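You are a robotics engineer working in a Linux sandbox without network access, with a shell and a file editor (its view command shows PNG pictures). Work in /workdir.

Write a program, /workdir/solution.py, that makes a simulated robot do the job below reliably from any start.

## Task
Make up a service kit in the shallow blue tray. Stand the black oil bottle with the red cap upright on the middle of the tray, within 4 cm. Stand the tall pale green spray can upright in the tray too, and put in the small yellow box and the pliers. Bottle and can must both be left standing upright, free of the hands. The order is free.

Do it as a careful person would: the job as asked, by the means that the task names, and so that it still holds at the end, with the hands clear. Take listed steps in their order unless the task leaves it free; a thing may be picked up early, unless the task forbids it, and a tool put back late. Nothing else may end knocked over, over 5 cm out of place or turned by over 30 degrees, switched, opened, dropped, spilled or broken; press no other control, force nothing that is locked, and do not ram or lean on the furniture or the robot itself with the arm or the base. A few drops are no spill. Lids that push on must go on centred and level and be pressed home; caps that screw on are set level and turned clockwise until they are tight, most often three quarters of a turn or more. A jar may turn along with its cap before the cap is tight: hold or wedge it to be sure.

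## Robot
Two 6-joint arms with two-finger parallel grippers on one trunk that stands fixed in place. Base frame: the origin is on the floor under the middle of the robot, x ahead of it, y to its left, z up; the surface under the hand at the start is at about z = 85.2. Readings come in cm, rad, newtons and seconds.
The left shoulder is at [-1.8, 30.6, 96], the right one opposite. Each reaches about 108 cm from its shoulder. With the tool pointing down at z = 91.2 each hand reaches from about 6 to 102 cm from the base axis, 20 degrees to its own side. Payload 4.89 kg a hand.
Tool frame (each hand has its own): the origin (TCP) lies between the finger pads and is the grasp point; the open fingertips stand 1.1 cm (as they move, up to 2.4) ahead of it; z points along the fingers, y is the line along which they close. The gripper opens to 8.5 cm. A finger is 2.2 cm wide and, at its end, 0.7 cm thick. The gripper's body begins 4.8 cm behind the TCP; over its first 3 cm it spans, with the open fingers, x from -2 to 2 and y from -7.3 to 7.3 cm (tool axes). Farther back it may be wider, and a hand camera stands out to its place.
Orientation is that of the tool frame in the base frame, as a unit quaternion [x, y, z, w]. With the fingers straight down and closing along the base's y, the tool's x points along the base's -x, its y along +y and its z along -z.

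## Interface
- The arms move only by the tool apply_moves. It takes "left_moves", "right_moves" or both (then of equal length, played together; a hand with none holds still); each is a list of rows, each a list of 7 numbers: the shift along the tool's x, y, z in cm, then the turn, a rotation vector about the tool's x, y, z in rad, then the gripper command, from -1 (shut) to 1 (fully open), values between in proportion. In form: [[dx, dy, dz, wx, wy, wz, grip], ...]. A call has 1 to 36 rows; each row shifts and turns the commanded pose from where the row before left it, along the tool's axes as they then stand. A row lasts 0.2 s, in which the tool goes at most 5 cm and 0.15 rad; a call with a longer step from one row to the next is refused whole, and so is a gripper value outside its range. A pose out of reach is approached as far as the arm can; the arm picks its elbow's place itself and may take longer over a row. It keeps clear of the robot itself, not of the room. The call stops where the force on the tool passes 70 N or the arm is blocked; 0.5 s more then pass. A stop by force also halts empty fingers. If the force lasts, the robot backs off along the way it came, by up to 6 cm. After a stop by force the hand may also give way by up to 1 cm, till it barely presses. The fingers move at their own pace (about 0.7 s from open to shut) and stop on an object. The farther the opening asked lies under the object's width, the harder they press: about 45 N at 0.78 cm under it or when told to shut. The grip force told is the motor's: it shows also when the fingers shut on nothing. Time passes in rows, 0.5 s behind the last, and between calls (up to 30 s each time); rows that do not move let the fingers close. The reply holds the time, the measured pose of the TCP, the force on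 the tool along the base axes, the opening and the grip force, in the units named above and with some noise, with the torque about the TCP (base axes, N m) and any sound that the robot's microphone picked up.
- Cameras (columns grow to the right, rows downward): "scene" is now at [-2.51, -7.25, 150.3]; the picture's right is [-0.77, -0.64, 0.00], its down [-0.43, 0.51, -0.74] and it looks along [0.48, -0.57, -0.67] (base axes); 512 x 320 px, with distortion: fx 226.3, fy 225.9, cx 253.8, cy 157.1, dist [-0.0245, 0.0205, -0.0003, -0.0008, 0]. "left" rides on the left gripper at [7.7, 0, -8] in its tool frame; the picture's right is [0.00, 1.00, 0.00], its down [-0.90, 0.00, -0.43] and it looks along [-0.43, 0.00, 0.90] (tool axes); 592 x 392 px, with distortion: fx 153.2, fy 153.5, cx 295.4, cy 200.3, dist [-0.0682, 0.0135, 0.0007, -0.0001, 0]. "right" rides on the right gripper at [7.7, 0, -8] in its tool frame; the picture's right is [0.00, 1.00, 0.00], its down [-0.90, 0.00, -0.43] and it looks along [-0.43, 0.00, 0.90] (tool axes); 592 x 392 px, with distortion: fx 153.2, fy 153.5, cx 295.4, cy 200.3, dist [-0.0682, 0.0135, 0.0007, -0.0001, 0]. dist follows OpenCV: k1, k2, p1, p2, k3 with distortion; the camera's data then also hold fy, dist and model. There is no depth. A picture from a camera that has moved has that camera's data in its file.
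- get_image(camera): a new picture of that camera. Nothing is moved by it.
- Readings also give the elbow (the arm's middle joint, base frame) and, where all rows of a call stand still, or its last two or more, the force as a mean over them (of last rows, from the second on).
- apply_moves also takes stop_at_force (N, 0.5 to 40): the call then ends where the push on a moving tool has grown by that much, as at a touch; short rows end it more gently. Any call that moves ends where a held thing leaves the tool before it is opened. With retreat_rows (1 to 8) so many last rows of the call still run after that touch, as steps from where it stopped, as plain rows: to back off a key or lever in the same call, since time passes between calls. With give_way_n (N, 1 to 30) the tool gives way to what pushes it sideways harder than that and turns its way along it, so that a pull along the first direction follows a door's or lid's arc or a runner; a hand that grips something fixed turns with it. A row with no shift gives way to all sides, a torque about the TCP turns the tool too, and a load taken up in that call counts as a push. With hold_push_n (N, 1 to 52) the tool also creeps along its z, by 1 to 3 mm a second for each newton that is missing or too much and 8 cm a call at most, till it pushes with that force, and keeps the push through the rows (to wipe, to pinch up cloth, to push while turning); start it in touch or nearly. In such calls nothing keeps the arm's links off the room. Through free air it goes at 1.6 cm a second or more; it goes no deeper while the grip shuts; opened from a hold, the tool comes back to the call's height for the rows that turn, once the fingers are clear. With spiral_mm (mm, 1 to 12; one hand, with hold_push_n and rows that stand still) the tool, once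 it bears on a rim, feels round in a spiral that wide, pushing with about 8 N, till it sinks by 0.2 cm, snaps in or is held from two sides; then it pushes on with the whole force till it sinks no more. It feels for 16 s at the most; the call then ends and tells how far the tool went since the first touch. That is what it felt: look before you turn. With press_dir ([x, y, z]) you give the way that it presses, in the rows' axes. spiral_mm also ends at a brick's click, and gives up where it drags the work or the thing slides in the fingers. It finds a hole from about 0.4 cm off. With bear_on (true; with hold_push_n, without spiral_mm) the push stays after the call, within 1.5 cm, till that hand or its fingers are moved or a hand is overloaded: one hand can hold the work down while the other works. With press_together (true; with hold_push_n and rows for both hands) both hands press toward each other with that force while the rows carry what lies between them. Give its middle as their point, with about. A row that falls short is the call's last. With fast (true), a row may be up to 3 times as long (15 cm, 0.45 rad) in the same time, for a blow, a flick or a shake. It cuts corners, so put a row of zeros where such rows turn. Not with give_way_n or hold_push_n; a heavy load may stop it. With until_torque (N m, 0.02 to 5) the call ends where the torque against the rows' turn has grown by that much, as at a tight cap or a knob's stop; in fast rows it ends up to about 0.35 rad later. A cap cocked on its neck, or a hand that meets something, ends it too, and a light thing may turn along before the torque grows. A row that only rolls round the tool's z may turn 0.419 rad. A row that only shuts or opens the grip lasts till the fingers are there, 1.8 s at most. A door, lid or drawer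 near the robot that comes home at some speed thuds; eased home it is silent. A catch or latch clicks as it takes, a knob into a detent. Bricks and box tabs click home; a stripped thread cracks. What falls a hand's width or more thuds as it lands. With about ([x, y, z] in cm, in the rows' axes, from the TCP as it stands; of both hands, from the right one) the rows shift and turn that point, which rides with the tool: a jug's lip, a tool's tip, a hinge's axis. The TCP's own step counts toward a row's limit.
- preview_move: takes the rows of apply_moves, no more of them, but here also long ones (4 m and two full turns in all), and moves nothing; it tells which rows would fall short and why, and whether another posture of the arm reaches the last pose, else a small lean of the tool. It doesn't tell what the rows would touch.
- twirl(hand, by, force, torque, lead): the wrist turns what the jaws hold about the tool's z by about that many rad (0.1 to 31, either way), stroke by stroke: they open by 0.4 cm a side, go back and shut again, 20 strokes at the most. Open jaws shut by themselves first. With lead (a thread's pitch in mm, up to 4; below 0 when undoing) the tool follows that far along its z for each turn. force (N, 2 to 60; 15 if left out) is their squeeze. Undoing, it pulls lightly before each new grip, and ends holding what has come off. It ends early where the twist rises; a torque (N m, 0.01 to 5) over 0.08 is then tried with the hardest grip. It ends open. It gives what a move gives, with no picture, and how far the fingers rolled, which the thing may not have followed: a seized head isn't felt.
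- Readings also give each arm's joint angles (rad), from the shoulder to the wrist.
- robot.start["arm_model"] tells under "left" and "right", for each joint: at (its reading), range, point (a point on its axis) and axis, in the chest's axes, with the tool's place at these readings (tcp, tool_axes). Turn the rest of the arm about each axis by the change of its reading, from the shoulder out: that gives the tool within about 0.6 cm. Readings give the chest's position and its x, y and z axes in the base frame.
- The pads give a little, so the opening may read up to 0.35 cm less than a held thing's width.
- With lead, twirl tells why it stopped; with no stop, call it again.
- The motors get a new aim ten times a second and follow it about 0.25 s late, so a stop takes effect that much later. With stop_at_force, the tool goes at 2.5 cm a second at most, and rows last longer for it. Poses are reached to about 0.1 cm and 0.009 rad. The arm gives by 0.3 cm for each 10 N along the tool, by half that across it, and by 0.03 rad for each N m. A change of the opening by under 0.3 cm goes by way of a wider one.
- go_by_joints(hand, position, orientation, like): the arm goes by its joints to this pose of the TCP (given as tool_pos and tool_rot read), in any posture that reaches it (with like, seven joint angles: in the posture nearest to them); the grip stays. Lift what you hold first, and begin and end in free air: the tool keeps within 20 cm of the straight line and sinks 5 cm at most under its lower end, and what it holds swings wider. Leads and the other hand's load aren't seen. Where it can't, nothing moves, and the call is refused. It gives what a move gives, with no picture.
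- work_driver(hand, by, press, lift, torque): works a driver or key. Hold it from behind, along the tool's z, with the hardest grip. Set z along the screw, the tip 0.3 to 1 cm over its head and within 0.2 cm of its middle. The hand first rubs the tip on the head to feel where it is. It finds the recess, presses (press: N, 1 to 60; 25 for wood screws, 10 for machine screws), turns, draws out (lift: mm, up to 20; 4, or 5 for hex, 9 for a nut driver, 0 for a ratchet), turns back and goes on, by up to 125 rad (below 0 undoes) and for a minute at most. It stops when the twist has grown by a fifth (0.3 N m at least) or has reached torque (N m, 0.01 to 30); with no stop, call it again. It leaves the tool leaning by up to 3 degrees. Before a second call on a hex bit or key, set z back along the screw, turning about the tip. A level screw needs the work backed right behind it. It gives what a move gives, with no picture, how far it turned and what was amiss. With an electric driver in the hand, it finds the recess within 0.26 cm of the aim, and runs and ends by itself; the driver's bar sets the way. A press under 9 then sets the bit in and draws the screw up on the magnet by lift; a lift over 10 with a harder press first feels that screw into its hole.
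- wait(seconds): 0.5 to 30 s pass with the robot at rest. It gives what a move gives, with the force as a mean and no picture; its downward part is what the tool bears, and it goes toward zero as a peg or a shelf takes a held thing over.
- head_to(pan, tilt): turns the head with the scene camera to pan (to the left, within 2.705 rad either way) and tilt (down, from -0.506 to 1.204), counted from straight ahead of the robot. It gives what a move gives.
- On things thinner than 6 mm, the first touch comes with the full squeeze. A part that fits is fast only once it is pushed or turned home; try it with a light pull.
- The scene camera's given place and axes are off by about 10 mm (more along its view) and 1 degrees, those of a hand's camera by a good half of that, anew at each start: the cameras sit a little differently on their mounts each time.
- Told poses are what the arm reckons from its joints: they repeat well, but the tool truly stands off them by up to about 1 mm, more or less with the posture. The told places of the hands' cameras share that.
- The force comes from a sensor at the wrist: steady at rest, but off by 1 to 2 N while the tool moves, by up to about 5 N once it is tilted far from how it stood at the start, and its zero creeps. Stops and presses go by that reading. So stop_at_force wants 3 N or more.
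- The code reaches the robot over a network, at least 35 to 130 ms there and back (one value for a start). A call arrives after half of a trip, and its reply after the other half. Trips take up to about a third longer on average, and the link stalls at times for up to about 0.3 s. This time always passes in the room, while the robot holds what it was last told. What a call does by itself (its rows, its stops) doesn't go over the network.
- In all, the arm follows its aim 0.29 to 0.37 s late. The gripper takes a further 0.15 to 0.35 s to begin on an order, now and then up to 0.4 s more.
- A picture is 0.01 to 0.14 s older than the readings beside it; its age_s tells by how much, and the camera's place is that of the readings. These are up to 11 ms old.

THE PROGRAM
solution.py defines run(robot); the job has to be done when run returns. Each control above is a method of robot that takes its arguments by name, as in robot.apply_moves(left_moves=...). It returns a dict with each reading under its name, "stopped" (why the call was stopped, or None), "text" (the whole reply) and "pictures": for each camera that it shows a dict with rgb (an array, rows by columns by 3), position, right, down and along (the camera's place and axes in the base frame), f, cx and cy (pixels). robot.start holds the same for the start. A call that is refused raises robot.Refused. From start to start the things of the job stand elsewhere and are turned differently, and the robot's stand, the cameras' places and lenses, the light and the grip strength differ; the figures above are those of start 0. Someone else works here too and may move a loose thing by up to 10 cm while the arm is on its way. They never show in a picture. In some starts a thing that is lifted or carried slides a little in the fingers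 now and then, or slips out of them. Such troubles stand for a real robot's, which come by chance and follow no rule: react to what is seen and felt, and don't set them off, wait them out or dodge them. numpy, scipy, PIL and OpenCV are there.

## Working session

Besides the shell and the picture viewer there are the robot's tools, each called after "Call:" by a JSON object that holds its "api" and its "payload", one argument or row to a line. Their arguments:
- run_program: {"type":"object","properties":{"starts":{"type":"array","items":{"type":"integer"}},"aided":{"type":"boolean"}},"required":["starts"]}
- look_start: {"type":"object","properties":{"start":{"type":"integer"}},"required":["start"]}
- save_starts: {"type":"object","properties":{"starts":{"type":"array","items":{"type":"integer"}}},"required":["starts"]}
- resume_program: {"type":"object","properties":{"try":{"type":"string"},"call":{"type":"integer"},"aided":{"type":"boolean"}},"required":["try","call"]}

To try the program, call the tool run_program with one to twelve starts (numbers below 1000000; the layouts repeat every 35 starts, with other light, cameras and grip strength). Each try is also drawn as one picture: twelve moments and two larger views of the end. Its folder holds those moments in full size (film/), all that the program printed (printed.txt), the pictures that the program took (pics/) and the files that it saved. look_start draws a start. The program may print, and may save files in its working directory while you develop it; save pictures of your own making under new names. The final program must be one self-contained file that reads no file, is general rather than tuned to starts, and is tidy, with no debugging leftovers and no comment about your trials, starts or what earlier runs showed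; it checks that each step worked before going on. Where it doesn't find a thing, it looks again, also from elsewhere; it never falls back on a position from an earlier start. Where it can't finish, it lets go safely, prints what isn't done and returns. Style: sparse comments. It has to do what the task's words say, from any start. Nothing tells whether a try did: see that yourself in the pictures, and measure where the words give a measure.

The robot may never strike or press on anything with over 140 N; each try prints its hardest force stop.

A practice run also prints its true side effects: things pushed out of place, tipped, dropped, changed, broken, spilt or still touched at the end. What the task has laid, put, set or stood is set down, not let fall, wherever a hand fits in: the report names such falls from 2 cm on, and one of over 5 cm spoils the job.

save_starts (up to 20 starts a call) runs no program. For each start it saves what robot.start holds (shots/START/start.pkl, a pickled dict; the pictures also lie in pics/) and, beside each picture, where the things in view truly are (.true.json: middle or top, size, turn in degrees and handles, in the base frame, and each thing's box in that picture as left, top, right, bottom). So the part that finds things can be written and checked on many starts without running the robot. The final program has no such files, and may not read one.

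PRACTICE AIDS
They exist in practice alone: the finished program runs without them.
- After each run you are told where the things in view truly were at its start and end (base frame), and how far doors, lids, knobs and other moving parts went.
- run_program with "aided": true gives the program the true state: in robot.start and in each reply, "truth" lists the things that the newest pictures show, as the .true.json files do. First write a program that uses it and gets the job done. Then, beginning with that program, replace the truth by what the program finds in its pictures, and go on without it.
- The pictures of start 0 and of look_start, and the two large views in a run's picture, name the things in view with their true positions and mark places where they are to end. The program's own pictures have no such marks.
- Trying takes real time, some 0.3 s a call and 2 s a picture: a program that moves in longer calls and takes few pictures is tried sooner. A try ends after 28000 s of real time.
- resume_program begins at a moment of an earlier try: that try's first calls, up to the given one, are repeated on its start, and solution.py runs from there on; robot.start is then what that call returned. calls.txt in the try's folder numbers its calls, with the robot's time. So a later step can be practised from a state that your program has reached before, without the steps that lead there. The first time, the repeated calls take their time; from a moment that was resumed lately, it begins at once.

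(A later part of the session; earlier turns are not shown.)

View /workdir/v/a.png

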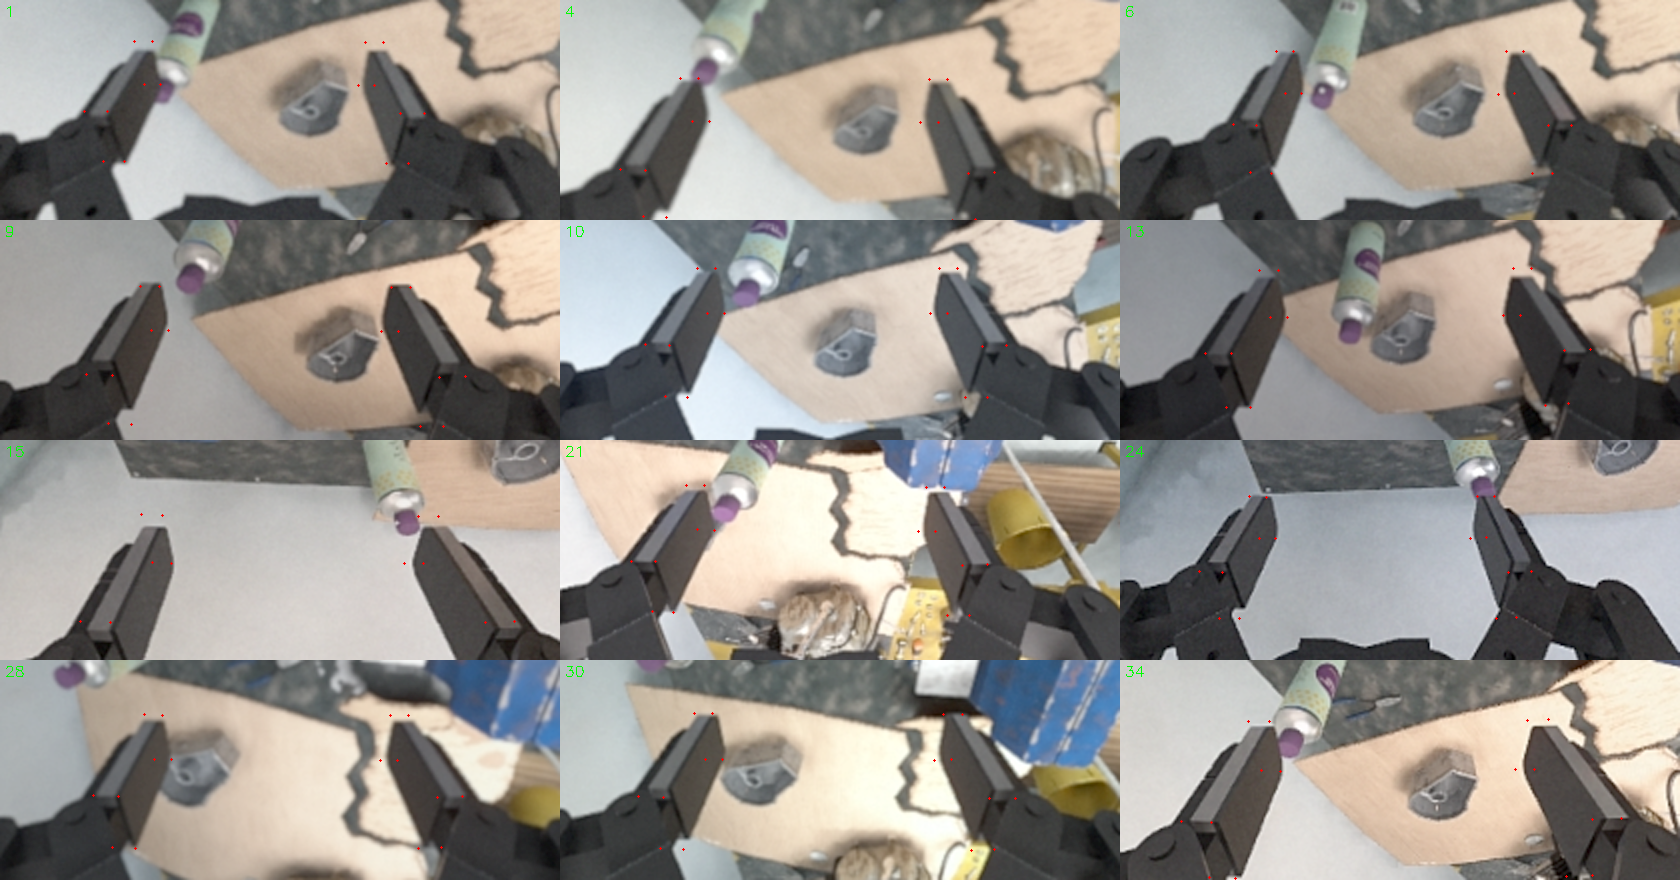

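```bash
cd /workdir && ls . src dev && cat src/a_head.py src/b_arm.py
```

```text
.:
dev
mont.py
pics
runs
shots
solution.py
src
start0
summ.py
tmp
v

dev:
base0.py
camtools.py
data.py
e1.py
e2.py
e3.py
e4.py
fake.py
kin0.py
lib.py
t_cal.py

src:
a_head.py
b_arm.py
c_camera.py
d_find.py
e_room.py
"""Make up a service kit: oil bottle, spray can, yellow box and pliers go into the blue tray.

Lengths are in cm, angles in rad, in the robot's base frame. A thing's own frame has its origin
in the middle of its foot and z up.
"""
import itertools
from collections import namedtuple

import cv2
import numpy as np
from scipy import ndimage, optimize
from scipy.spatial import ConvexHull
from scipy.spatial.transform import Rotation

BENCH = 85.2
TRAY_FLOOR = BENCH + 0.4
FULL_OPEN = 8.5
UP = np.array([0.0, 0.0, 1.0])
HANDS = ("left", "right")

Pose = namedtuple("Pose", "p R")


def unit(v):
    v = np.asarray(v, float)
    return v / (np.linalg.norm(v, axis=-1, keepdims=True) + 1e-12)


def turn(vector):
    vector = np.asarray(vector, float)
    return Rotation.from_rotvec(vector.reshape(-1, 3)).as_matrix().reshape(vector.shape[:-1] + (3, 3))


def turn_z(angle):
    return turn(np.multiply.outer(angle, UP))


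def turn_between(R0, R1):
    return Rotation.from_matrix(R1 @ R0.T).as_rotvec()


def heading(R):
    return np.arctan2(R[1, 0] - R[0, 1], R[0, 0] + R[1, 1])


def wrap(angle, period=2 * np.pi):
    return (angle + period / 2) % period - period / 2


def apply(pose, points):
    return pose.p[..., None, :] + points @ np.swapaxes(pose.R, -1, -2)


def compose(a, b):
    return Pose(a.p + (a.R @ b.p[..., None])[..., 0], a.R @ b.R)


def invert(pose):
    R = np.swapaxes(pose.R, -1, -2)
    return Pose(-(R @ pose.p[..., None])[..., 0], R)


def shifted(pose, by):
    return Pose(pose.p + by, pose.R)


def nth(poses, index):
    return Pose(poses.p[index], poses.R[index])


def stack(poses):
    return Pose(np.array([q.p for q in poses]), np.array([q.R for q in poses]))


def join(paths):
    return Pose(np.concatenate([q.p for q in paths]), np.concatenate([q.R for q in paths]))


def standing(x, y, yaw=0.0, z=BENCH):
    return Pose(np.array([x, y, z], float), turn_z(yaw))


def tool_axes(yaw, lean=0.0):
    """Fingers down with the camera toward yaw, then leaning about the line along which they close."""
    return turn_z(yaw) @ np.diag([1.0, -1.0, -1.0]) @ turn([0.0, lean, 0.0])


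def lean_of(R):
    return np.arccos(np.clip(R[..., 2, 2], -1, 1))


# ---------------------------------------------------------------- the robot's shape

class Arm:
    """Closed-form kinematics in the elbow-up posture, and the links as balls."""

    UPPER, FORE, SIDE, LINK, TOOL = 42.5, 39.2, 13.4, 10.0, 24.2
    LOW = np.array([-2.85, -1.55, 0.22, -1.05, 0.45, -2.93])
    HIGH = np.array([2.85, 1.85, 2.80, 4.65, 2.70, 2.93])
    RADII = np.repeat([9.3, 8.0, 6.4, 5.6, 5.2], [5, 2, 8, 3, 3])

    def __init__(self, hand, start):
        model = start["arm_model"][hand]
        self.base = np.add(model["point"][0], start["chest position"])
        self.mirror = np.array([1.0, -1.0 if hand == "left" else 1.0, 1.0])

    def solve(self, tool):
        """Joint angles, whether they are within reach, and the middles of the links' balls."""
        x, z = tool.R[..., 0] * self.mirror, tool.R[..., 2] * self.mirror
        wrist = (tool.p - self.base) * self.mirror - self.TOOL * z
        radius = np.hypot(wrist[..., 0], wrist[..., 1])
        q1 = np.arctan2(wrist[..., 1], wrist[..., 0]) - np.arcsin(self.SIDE / np.maximum(radius, self.SIDE))
        out = np.stack([np.cos(q1), np.sin(q1), 0 * q1], -1)
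        side = np.cross(UP, out)

        def along(angle):
            return np.sin(angle)[..., None] * out + np.cos(angle)[..., None] * UP

        q5 = np.arccos(np.clip((z * side).sum(-1), -1, 1))
        pitch = np.arctan2((z * out).sum(-1), z[..., 2]) % (2 * np.pi) - np.pi / 2
        link = along(pitch)
        far, high = ((wrist - self.LINK * link) * out).sum(-1), (wrist - self.LINK * link)[..., 2]
        bend = (far ** 2 + high ** 2 - self.UPPER ** 2 - self.FORE ** 2) / (2 * self.UPPER * self.FORE)
        q3 = np.arccos(np.clip(bend, -1, 1))
        q2 = np.arctan2(far, high) - np.arctan2(self.FORE * np.sin(q3), self.UPPER + self.FORE * np.cos(q3))
        q6 = np.arctan2((np.cross(-link, x) * z).sum(-1), (-link * x).sum(-1))
        q = np.stack([q1, q2, q3, q2 + q3 + np.pi / 2 - pitch, q5, q6], -1)
        ok = (radius > self.SIDE + 3) & np.all((q > self.LOW) & (q < self.HIGH), -1)

        upper, fore = self.UPPER * along(q2), self.FORE * along(q2 + q3)
        balls = [13.8 * side + t * upper for t in np.linspace(0, 1, 5)]
        balls += [upper + 0.7 * side, upper + 0.7 * side + 0.12 * fore]
        balls += [upper + 0.7 * side + t * fore for t in np.linspace(0.25, 1, 8)]
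        balls += [upper + fore + s * side for s in (5.0, 9.5, 13.4)]
        balls += [wrist - 5 * link, wrist, wrist - 2 * z]
        return q, ok, self.base + np.stack(balls, -2) * self.mirror


def finger_reach(opening):
    return np.sqrt(5.7 ** 2 - (opening / 2 - 0.6) ** 2) - 3.3


FINGER_BALLS = 12


def hand_balls(opening, camera):
    """Rows of x, y, z, radius in the tool frame; the pads come first."""
    half, tip = opening / 2, finger_reach(opening)
    balls = [(x, s * (half + 0.5), tip - back, 0.62) for back in (0.62, 1.7, 2.8) for s in (-1, 1) for x in (-0.5, 0.5)]
    for s in (-1, 1):
        knuckle, top = np.array([s * (half + 2.1), tip - 5.3]), np.array([s * 6.1, -6.2 - 0.27 * opening])
        balls += [(0, s * (half + 0.9), tip - 4.3, 1.3), (0, *knuckle, 1.4), (0, *(knuckle + top) / 2, 1.4), (0, *top, 1.5)]
        balls += [(x, s * y, z, r) for x in (-0.8, 0.8) for y, z, r in ((1.1, -6.05, 1.25), (0.6 * half + 0.9, tip - 6.4, 1.2))]
    balls += [(0, 0, -11.6, 4.4), (0, 0, -15.5, 4.5), (0, 0, -19.5, 4.5), (0, 2, -9, 2.4), (0, -2, -9, 2.4), (-4, 0, -10.3, 2.4)]
    balls += [(*(camera + [0.5, 0, -1.1]), 2.1), (*(camera * [0.6, 0.6, 1] + [0, 0, -2.6]), 1.4)]
    return np.array(balls, float)


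# ---------------------------------------------------------------- the things' shapes

def ring(half_x, half_y, corner, z, n=24):
    a = (np.arange(n) + 0.5) * 2 * np.pi / n
    return np.c_[np.sign(np.cos(a)) * (half_x - corner) + corner * np.cos(a),
                 np.sign(np.sin(a)) * (half_y - corner) + corner * np.sin(a), np.full(n, z)]


def drum(radius, low, high):
    return np.concatenate([ring(radius, radius, radius, z) for z in (low, high)])


# blocks: middle x, half length, half width, corner radius, bottom, top
BLOCKS = {
    "bottle": [(0, 5.9, 2.95, 1.2, 0, 16.2), (0, 4.6, 2.6, 1.5, 16, 17.9), (0, 3.0, 2.0, 1.5, 17.5, 19.4), (0, 2, 2, 2, 19, 22.6)],
    "can": [(0, 3.3, 3.3, 3.3, 0, 19.2), (0, 2.5, 2.5, 2.5, 19, 20.6), (0, 1.5, 1.5, 1.5, 20, 23.7)],
    "box": [(0, 1.3, 1.5, 0, 0, 8.5)],
    "pliers": [(-5.6, 4.6, 2.7, 1.0, 0, 1.2), (1.0, 2.9, 1.1, 1.0, 0, 1.2)],
}
BALLS = {
    "bottle": [(x, 0, z, 3.0) for x in (-3, 0, 3) for z in (3, 6.5, 10, 13.5)] + [(0, 0, 17, 2.8), (0, 0, 21, 2)]
    + [(x, y, 0.8, 0.8) for x in (-5, 0, 5) for y in (-2.1, 2.1)],
    "can": [(0, 0, z, 3.3) for z in (3.3, 6.5, 9.7, 12.9, 16.1)] + [(0, 0, 21.7, 2)]
    + [(*p, 0.8) for p in ring(2.5, 2.5, 2.5, 0.8, 8)],
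    "box": [(0, 0, z, 1.8) for z in (1.8, 4.2, 6.8)] + [(x, y, 0.5, 0.5) for x in (-0.9, 0.9) for y in (-1.1, 1.1)],
    "pliers": [(x, s * y, 0.7, 0.7) for x, y in ((-9.6, 2.1), (-7, 2), (-4.5, 1.6), (-2, 0.7), (0.5, 0.4), (3.2, 0)) for s in (-1, 1)],
}
BALLS = {name: np.array(rows, float) for name, rows in BALLS.items()}
TRAY_HALF, TRAY_HEIGHT, TRAY_CORNER = (20.0, 12.5), 3.8, 2.8


def outline_distance(x, y, half_x, half_y, corner):
    dx, dy = np.abs(x) - half_x + corner, np.abs(y) - half_y + corner
    return np.hypot(np.maximum(dx, 0), np.maximum(dy, 0)) + np.minimum(np.maximum(dx, dy), 0) - corner


def prism_distance(across, upward):
    return np.hypot(np.maximum(across, 0), np.maximum(upward, 0)) + np.minimum(np.maximum(across, upward), 0)


def distance_to(name, pose, points):
    x, y, z = np.moveaxis((points - pose.p) @ pose.R, -1, 0)
    if name == "tray":
        return prism_distance(np.abs(outline_distance(x, y, *TRAY_HALF, TRAY_CORNER) + 0.9) - 0.9, z - TRAY_HEIGHT)
    return np.min([prism_distance(outline_distance(x - mid, y, hx, hy, corner), np.maximum(low - z, z - high))
                   for mid, hx, hy, corner, low, high in BLOCKS[name]], 0)
```

```bash
cd /workdir && cat src/c_camera.py src/d_find.py src/e_room.py
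```

```text
# ---------------------------------------------------------------- cameras

class Camera:
    """A camera's told place on its hand, and the correction found for it."""

    def __init__(self, picture, tool=None):
        self.fix = np.zeros(6)
        self.calibrated = False
        self.mount = None if tool is None else compose(invert(tool), told_pose(picture))
        self.matrix = np.array([[picture["f"], 0, picture["cx"]], [0, picture["fy"], picture["cy"]], [0, 0, 1.0]])
        self.dist = np.array(picture["dist"], float)
        rows, columns = picture["rgb"].shape[:2]
        self.rays = self.unproject(np.dstack(np.meshgrid(np.arange(columns), np.arange(rows))))

    def unproject(self, pixels):
        pixels = np.asarray(pixels, float)
        flat = cv2.undistortPointsIter(pixels.reshape(-1, 1, 2), self.matrix, self.dist, None, None, (3, 40, 1e-7))
        return np.concatenate([flat.reshape(pixels.shape), np.ones(pixels.shape[:-1] + (1,))], -1)

    def project(self, local):
        depth = np.maximum(local[..., 2], 0.05 * np.linalg.norm(local, axis=-1) + 1e-6)
        x, y = local[..., 0] / depth, local[..., 1] / depth
        k1, k2, p1, p2, k3 = self.dist
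        r2 = x * x + y * y
        k = 1 + r2 * (k1 + r2 * (k2 + r2 * k3))
        u, v = x * k + 2 * p1 * x * y + p2 * (r2 + 2 * x * x), y * k + p1 * (r2 + 2 * y * y) + 2 * p2 * x * y
        return np.clip(np.stack([u, v], -1) * np.diag(self.matrix)[:2] + self.matrix[:2, 2], -9999, 9999)

    def correction(self, fix=None):
        fix = self.fix if fix is None else fix
        return Pose(fix[:3], turn(fix[3:]))


def told_pose(picture):
    R = np.array([picture["right"], picture["down"], picture["along"]], float).T
    return Pose(np.array(picture["position"], float), Rotation.from_matrix(R).as_matrix())


class View:
    def __init__(self, camera, picture, opening=None):
        self.camera, self.opening = camera, opening
        self.rgb = np.ascontiguousarray(picture["rgb"])
        self.told = told_pose(picture)
        self.colours = colour_masks(self.rgb)
        self.update()

    def update(self):
        self.pose = compose(self.told, self.camera.correction())
        self.free = np.ones(self.rgb.shape[:2], bool)
        if self.camera.mount is not None:
            self.tool = compose(self.told, invert(self.camera.mount))
            balls = hand_balls(self.opening, self.camera.mount.p)[:-2]
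            self.free = ~self.covered(apply(self.tool, balls[:, :3]), balls[:, 3] + (0.2 if self.camera.calibrated else 0.8))

    def local(self, points):
        return (points - self.pose.p) @ self.pose.R

    def project(self, points):
        return self.camera.project(self.local(points))

    def on_level(self, pixels, z):
        rays = self.camera.unproject(pixels) @ self.pose.R.T
        return self.pose.p + rays * ((z - self.pose.p[2]) / np.minimum(rays[..., 2], -1e-3))[..., None]

    def covered(self, points, radii):
        """The pixels that show any of these balls."""
        rays, mask = unit(self.camera.rays[::2, ::2]), False
        for middle, radius in zip(self.local(points), radii):
            far = np.linalg.norm(middle)
            if far > radius:
                mask = mask | (rays @ middle > np.sqrt(far ** 2 - radius ** 2))
        return cv2.resize(np.uint8(mask), self.rgb.shape[1::-1], interpolation=cv2.INTER_NEAREST) > 0

    def sample(self, image, points):
        """The image's values at these points, and whether they are in sight."""
        at = np.atleast_3d(self.project(points).reshape(points.shape[0], -1, 2)).astype(np.float32)
        values = cv2.remap(image, at, None, cv2.INTER_LINEAR, borderMode=cv2.BORDER_REPLICATE)
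        seen = cv2.remap(self.free.view(np.uint8), at, None, cv2.INTER_NEAREST) > 0
        return values.reshape(points.shape[:-1] + image.shape[2:]), seen.reshape(points.shape[:-1])

    def silhouette(self, points):
        """The pixels within the convex outline of these points."""
        mask = np.zeros(self.rgb.shape[:2], np.uint8)
        local = self.local(points)
        local = local[local[:, 2] > 0.2 * np.linalg.norm(local, axis=1)]
        if len(local) > 2:
            hull = cv2.convexHull(np.float32(local[:, :2] / local[:, 2:]))[:, 0]
            edge = np.linspace(hull, np.roll(hull, -1, 0), 8, axis=1).reshape(-1, 2)
            cv2.fillPoly(mask, [np.int32(self.camera.project(np.c_[edge, np.ones(len(edge))]) * 8)], 1, shift=3)
        return mask > 0


def level_grid(middle, half, step, z):
    a = np.arange(-half, half, step)
    return np.stack(np.meshgrid(middle[0] + a, middle[1] + a, [z], indexing="ij"), -1)[:, :, 0]


def log_grey(view):
    return np.log(cv2.GaussianBlur(view.rgb.astype(np.float32).mean(2), (0, 0), 0.6) + 12)


def matched_pixels(views, middle, step=0.25):
    """Corners matched between each pair of views, after laying the views onto the bench."""
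    grid = level_grid(middle, 50, step, BENCH + 0.5)
    flat = []
    for view in views:
        image, seen = view.sample(log_grey(view), grid)
        image = np.uint8(np.clip(128 + 150 * (image - cv2.GaussianBlur(image, (0, 0), 6)), 0, 255))
        steep = unit(view.pose.p - grid)[..., 2] > 0.5
        flat.append((image, cv2.erode(np.uint8(seen & steep), np.ones((21, 21)))))
    flow = dict(winSize=(21, 21), maxLevel=2, criteria=(3, 30, 0.01))
    for i, j in itertools.combinations(range(len(views)), 2):
        (a, free_a), (b, free_b) = flat[i], flat[j]
        corners = cv2.goodFeaturesToTrack(a, 150, 0.01, 9, mask=free_a & free_b, blockSize=9)
        if corners is None:
            continue
        there, found, _ = cv2.calcOpticalFlowPyrLK(a, b, corners, None, **flow)
        back, _, _ = cv2.calcOpticalFlowPyrLK(b, a, there, None, **flow)
        good = (found[:, 0] > 0) & (np.linalg.norm(back - corners, axis=2)[:, 0] < 0.4)
        for k in np.flatnonzero(good):
            patches = [cv2.getRectSubPix(image, (17, 17), tuple(map(float, at[k, 0]))) for image, at in ((a, corners), (b, there))]
            good[k] = cv2.matchTemplate(*patches, cv2.TM_CCOEFF_NORMED)[0, 0] > 0.8
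        if good.sum() > 3:
            yield i, j, *(views[n].local(grid[0, 0] + np.c_[at[good, 0, ::-1] * step, np.zeros(good.sum())])
                          for n, at in ((i, corners), (j, there)))


def calibrate(camera, views, middle):
    """Finds how the camera truly sits on the hand, from views with the hand turned in different ways."""
    for _ in range(2):
        pairs = [(i, j, unit(a), unit(b)) for i, j, a, b in matched_pixels(views, middle)]
        if sum(len(pair[2]) for pair in pairs) < 60:
            return

        def misses(fix):
            poses = [compose(view.told, camera.correction(fix)) for view in views]
            out = [fix / [0.4, 0.4, 0.8, 0.008, 0.008, 0.008] * 0.3]
            for i, j, a, b in pairs:
                a, b, apart = a @ poses[i].R.T, b @ poses[j].R.T, poses[j].p - poses[i].p
                out.append((np.cross(a, b) @ apart) / (np.linalg.norm(np.cross(unit(a + b), apart), axis=1) + 1) / 0.002)
                on_bench = [pose.p + ray * ((BENCH + 0.1 - pose.p[2]) / ray[:, 2:]) for pose, ray in ((poses[i], a), (poses[j], b))]
                out.append((on_bench[0] - on_bench[1]) @ unit(apart * [1, 1, 0]) / 0.2)
            return np.concatenate(out)

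        for scale in (4.0, 1.0):
            camera.fix = optimize.least_squares(misses, camera.fix, loss="cauchy", f_scale=scale, x_scale="jac").x
        camera.calibrated = True
        for view in views:
            view.update()


def colour_masks(rgb): return {}


# ---------------------------------------------------------------- clearance and paths

Grip = namedtuple("Grip", "hand opening held", defaults=(None,))  # held: (name, its pose in the tool frame)


class Room:
    """What is where, and how much room a hand's pose leaves."""

    def __init__(self, arms, cameras):
        self.arms, self.cameras = arms, cameras
        self.things = {}
        self.clutter = None
        self.resting = {}

    def copy(self, **moved):
        room = Room(self.arms, self.cameras)
        room.clutter, room.resting = self.clutter, self.resting
        room.things = {name: pose for name, pose in {**self.things, **moved}.items() if pose is not None}
        return room

    def body(self, grip, tool):
        arm = self.arms[grip.hand]
        q, ok, links = arm.solve(tool)
        hand = hand_balls(grip.opening, self.cameras[grip.hand])
        return q, ok, np.concatenate([links, apply(tool, hand[:, :3])], -2), np.r_[arm.RADII, hand[:, 3]]

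    def clearance(self, grip, tools, target=None):
        """Least gap for each tool pose, less a margin for what isn't known exactly; and the joint angles."""
        q, ok, points, radii = self.body(grip, tools)
        gaps = np.full(ok.shape, -20.0)
        if ok.any():
            gaps[ok] = self._gaps(grip, nth(tools, ok), points[ok], radii, target)
        return gaps, q

    def _gaps(self, grip, tools, points, radii, target):
        links = len(Arm.RADII)
        pads = slice(links, links + FINGER_BALLS)
        own = len(radii)
        margin = np.r_[np.full(links, 0.8), np.full(own - links, 0.4)]
        if grip.held:
            balls = BALLS[grip.held[0]]
            points = np.concatenate([points, apply(compose(tools, grip.held[1]), balls[:, :3])], 1)
            radii, margin = np.r_[radii, balls[:, 3]], np.r_[margin, np.full(len(balls), 0.3)]
        gap = np.full(points.shape[:2], 20.0)
        for name, pose in self.things.items():
            if name != target and not (grip.held and name == grip.held[0]):
                gap = np.minimum(gap, distance_to(name, pose, points))
        if self.clutter is not None:
            gap = np.minimum(gap, self.clutter.distance(points))
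        above = points[..., 2] - BENCH
        above[:, :2] += 5
        above[:, pads] += 5
        above[:, links + FINGER_BALLS:own] += 1
        gap[:, :own] = np.minimum(gap, above)[:, :own]
        gap[:, :links] = np.minimum(gap[:, :links], self._to_trunk(points[:, :links]))
        least = (gap - radii - margin).min(1)

        outer = np.r_[links - 3:links, links + 8:len(radii)]
        own_arm = np.linalg.norm(points[:, outer, None] - points[:, None, :11], axis=-1) - radii[outer, None] - radii[:11]
        least = np.minimum(least, own_arm.min((1, 2)) + 0.5)
        for hand, (other, other_radii) in self.resting.items():
            if hand != grip.hand:
                apart = np.linalg.norm(points[:, :, None] - other, axis=-1) - radii[:, None] - other_radii
                least = np.minimum(least, apart.min((1, 2)) - 2.5)
        if target in self.things:
            rest = np.r_[:links, links + FINGER_BALLS:own]
            touch = (distance_to(target, self.things[target], points[:, rest]) - radii[rest]).min(1)
            least = np.minimum(least, 4 * (touch - 0.15))
        return least

    @staticmethod
    def _to_trunk(points):
        return np.minimum(np.hypot(points[..., 0] + 3, points[..., 1]) - 6, points[..., 0] + 24)

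    def path_clearance(self, grip, path, target=None):
        gaps, q = self.clearance(grip, path, target)
        if len(gaps) > 1 and np.abs(np.diff(q, axis=0)).max() > 0.6:
            return np.full(len(gaps), -20.0)
        return gaps

    def route(self, grip, start, goal, lowest=BENCH, enough=2.5):
        """Up, across and down, no higher than needed. Returns the legs and their clearance."""
        ends = self.clearance(grip, stack([start, goal]))[0]
        enough = min(enough, ends[1] - 0.2)
        across = np.cross(UP, unit((goal.p - start.p) * [1, 1, 0]))
        base = max(lowest, min(start.p[2], goal.p[2]))
        heights = sorted({max(base + rise, lowest) for rise in (0, 2, 4, 7, 10, 14, 19, 25, 32, 40)})
        options = sorted(itertools.product(heights, (0, 7, -7, 15, -15), (0, 1)),
                         key=lambda o: o[0] + 0.45 * abs(o[1]) + 6 * o[2])
        best, wanted = (None, -np.inf), None
        for height, bow, long_way in options:
            a, b = (shifted(q, max(height - q.p[2], 0) * UP) for q in (start, goal))
            legs = [line(start, a), line(a, b, bow * across, long_way), line(b, goal)]
            path = join(legs)
            gaps = self.path_clearance(grip, path)
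            if ends[0] < enough and gaps.min() > -19:
                # leaving a tight spot counts as clear as long as the gap doesn't shrink
                gone = np.linalg.norm(path.p - start.p, axis=1)
                gaps = np.where(gaps > ends[0] - 0.25, gaps + (enough - ends[0] + 0.25) * np.clip(2 - gone / 12, 0, 1), gaps)
            if gaps.min() > best[1] + 0.15:
                best = (legs, gaps.min())
            if gaps.min() >= enough:
                return legs, gaps.min()
        return best


def line(start, goal, bow=0.0, long_way=False):
    """Poses from start to goal; the turn about the vertical is kept apart, so that upright stays upright."""
    spin = heading(goal.R @ start.R.T)
    if long_way:
        spin -= np.copysign(2 * np.pi, spin)
    rest = turn_between(start.R, turn_z(-spin) @ goal.R)
    steps = max((np.linalg.norm(goal.p - start.p) + np.linalg.norm(bow)) / 2.0, (abs(spin) + np.linalg.norm(rest)) / 0.12)
    t = np.linspace(0, 1, int(np.ceil(steps)) + 1 + (steps == 0))[:, None]
    return Pose(start.p + t * (goal.p - start.p) + np.sin(np.pi * t) * bow, turn_z(spin * t[:, 0]) @ turn(t * rest) @ start.R)


def timed(path, speed, spin):
    """The path resampled to one pose a row, with a gentle start and end."""
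    angles = Rotation.from_matrix(np.swapaxes(path.R[:-1], 1, 2) @ path.R[1:]).as_rotvec()
    cost = np.maximum(np.linalg.norm(np.diff(path.p, axis=0), axis=1) / speed, np.linalg.norm(angles, axis=1) / spin)
    clock = np.r_[0, np.cumsum(cost + 1e-9)]
    rows = int(np.ceil(clock[-1])) + (2 if clock[-1] > 1 else 0)
    pace = np.minimum(1, np.minimum(np.arange(rows), np.arange(rows)[::-1]) / 3 + 1 / 3)
    at = np.interp(np.cumsum(pace) / pace.sum() * clock[-1], clock, np.arange(len(clock)))
    i = np.minimum(at.astype(int), len(cost) - 1)
    t = (at - i)[:, None]
    return Pose(path.p[i] + t * (path.p[i + 1] - path.p[i]), path.R[i] @ turn(t * angles[i]))


def viewpoints(room, grip, start, target, offset, height, yaw=None):
    """Tool poses that show target in the free part of the picture from about target + offset, best first."""
    steps = np.arange(-36, 37, 6.0)
    dx, dy, dz, spin = (g.ravel() for g in np.meshgrid(steps, steps, (0.0, 5.0, 10.0), np.arange(12) * np.pi / 6))
    eye = np.c_[target[0] + offset[0] + dx, target[1] + offset[1] + dy, height + dz]
    z = unit(target - eye)
    x = unit(np.cross(np.c_[np.sin(spin), -np.cos(spin), 0 * spin], z))
    R = np.stack([x, np.cross(z, x), z], -1)
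    tools = Pose(eye - R @ room.cameras[grip.hand], R)
    arm = room.arms[grip.hand]
    q, ok, _ = arm.solve(tools)
    travel = np.abs(q - arm.solve(start)[0]) @ [2, 1, 1, 1, 1, 1.5]
    cost = np.hypot(dx, dy) + 0.8 * dz + travel + 3 * np.maximum(np.abs(q[:, 5]) - 2.2, 0)
    if yaw is not None:
        cost += 8 * np.abs(wrap(q[:, 5] - yaw))
    order = np.flatnonzero(ok & (z[:, 2] < -0.6))
    order = order[np.argsort(cost[order])]
    for batch in np.array_split(order, max(1, len(order) // 200)):
        gaps = room.clearance(grip, nth(tools, batch))[0]
        for i in batch[gaps > 1.0]:
            yield nth(tools, i)
```

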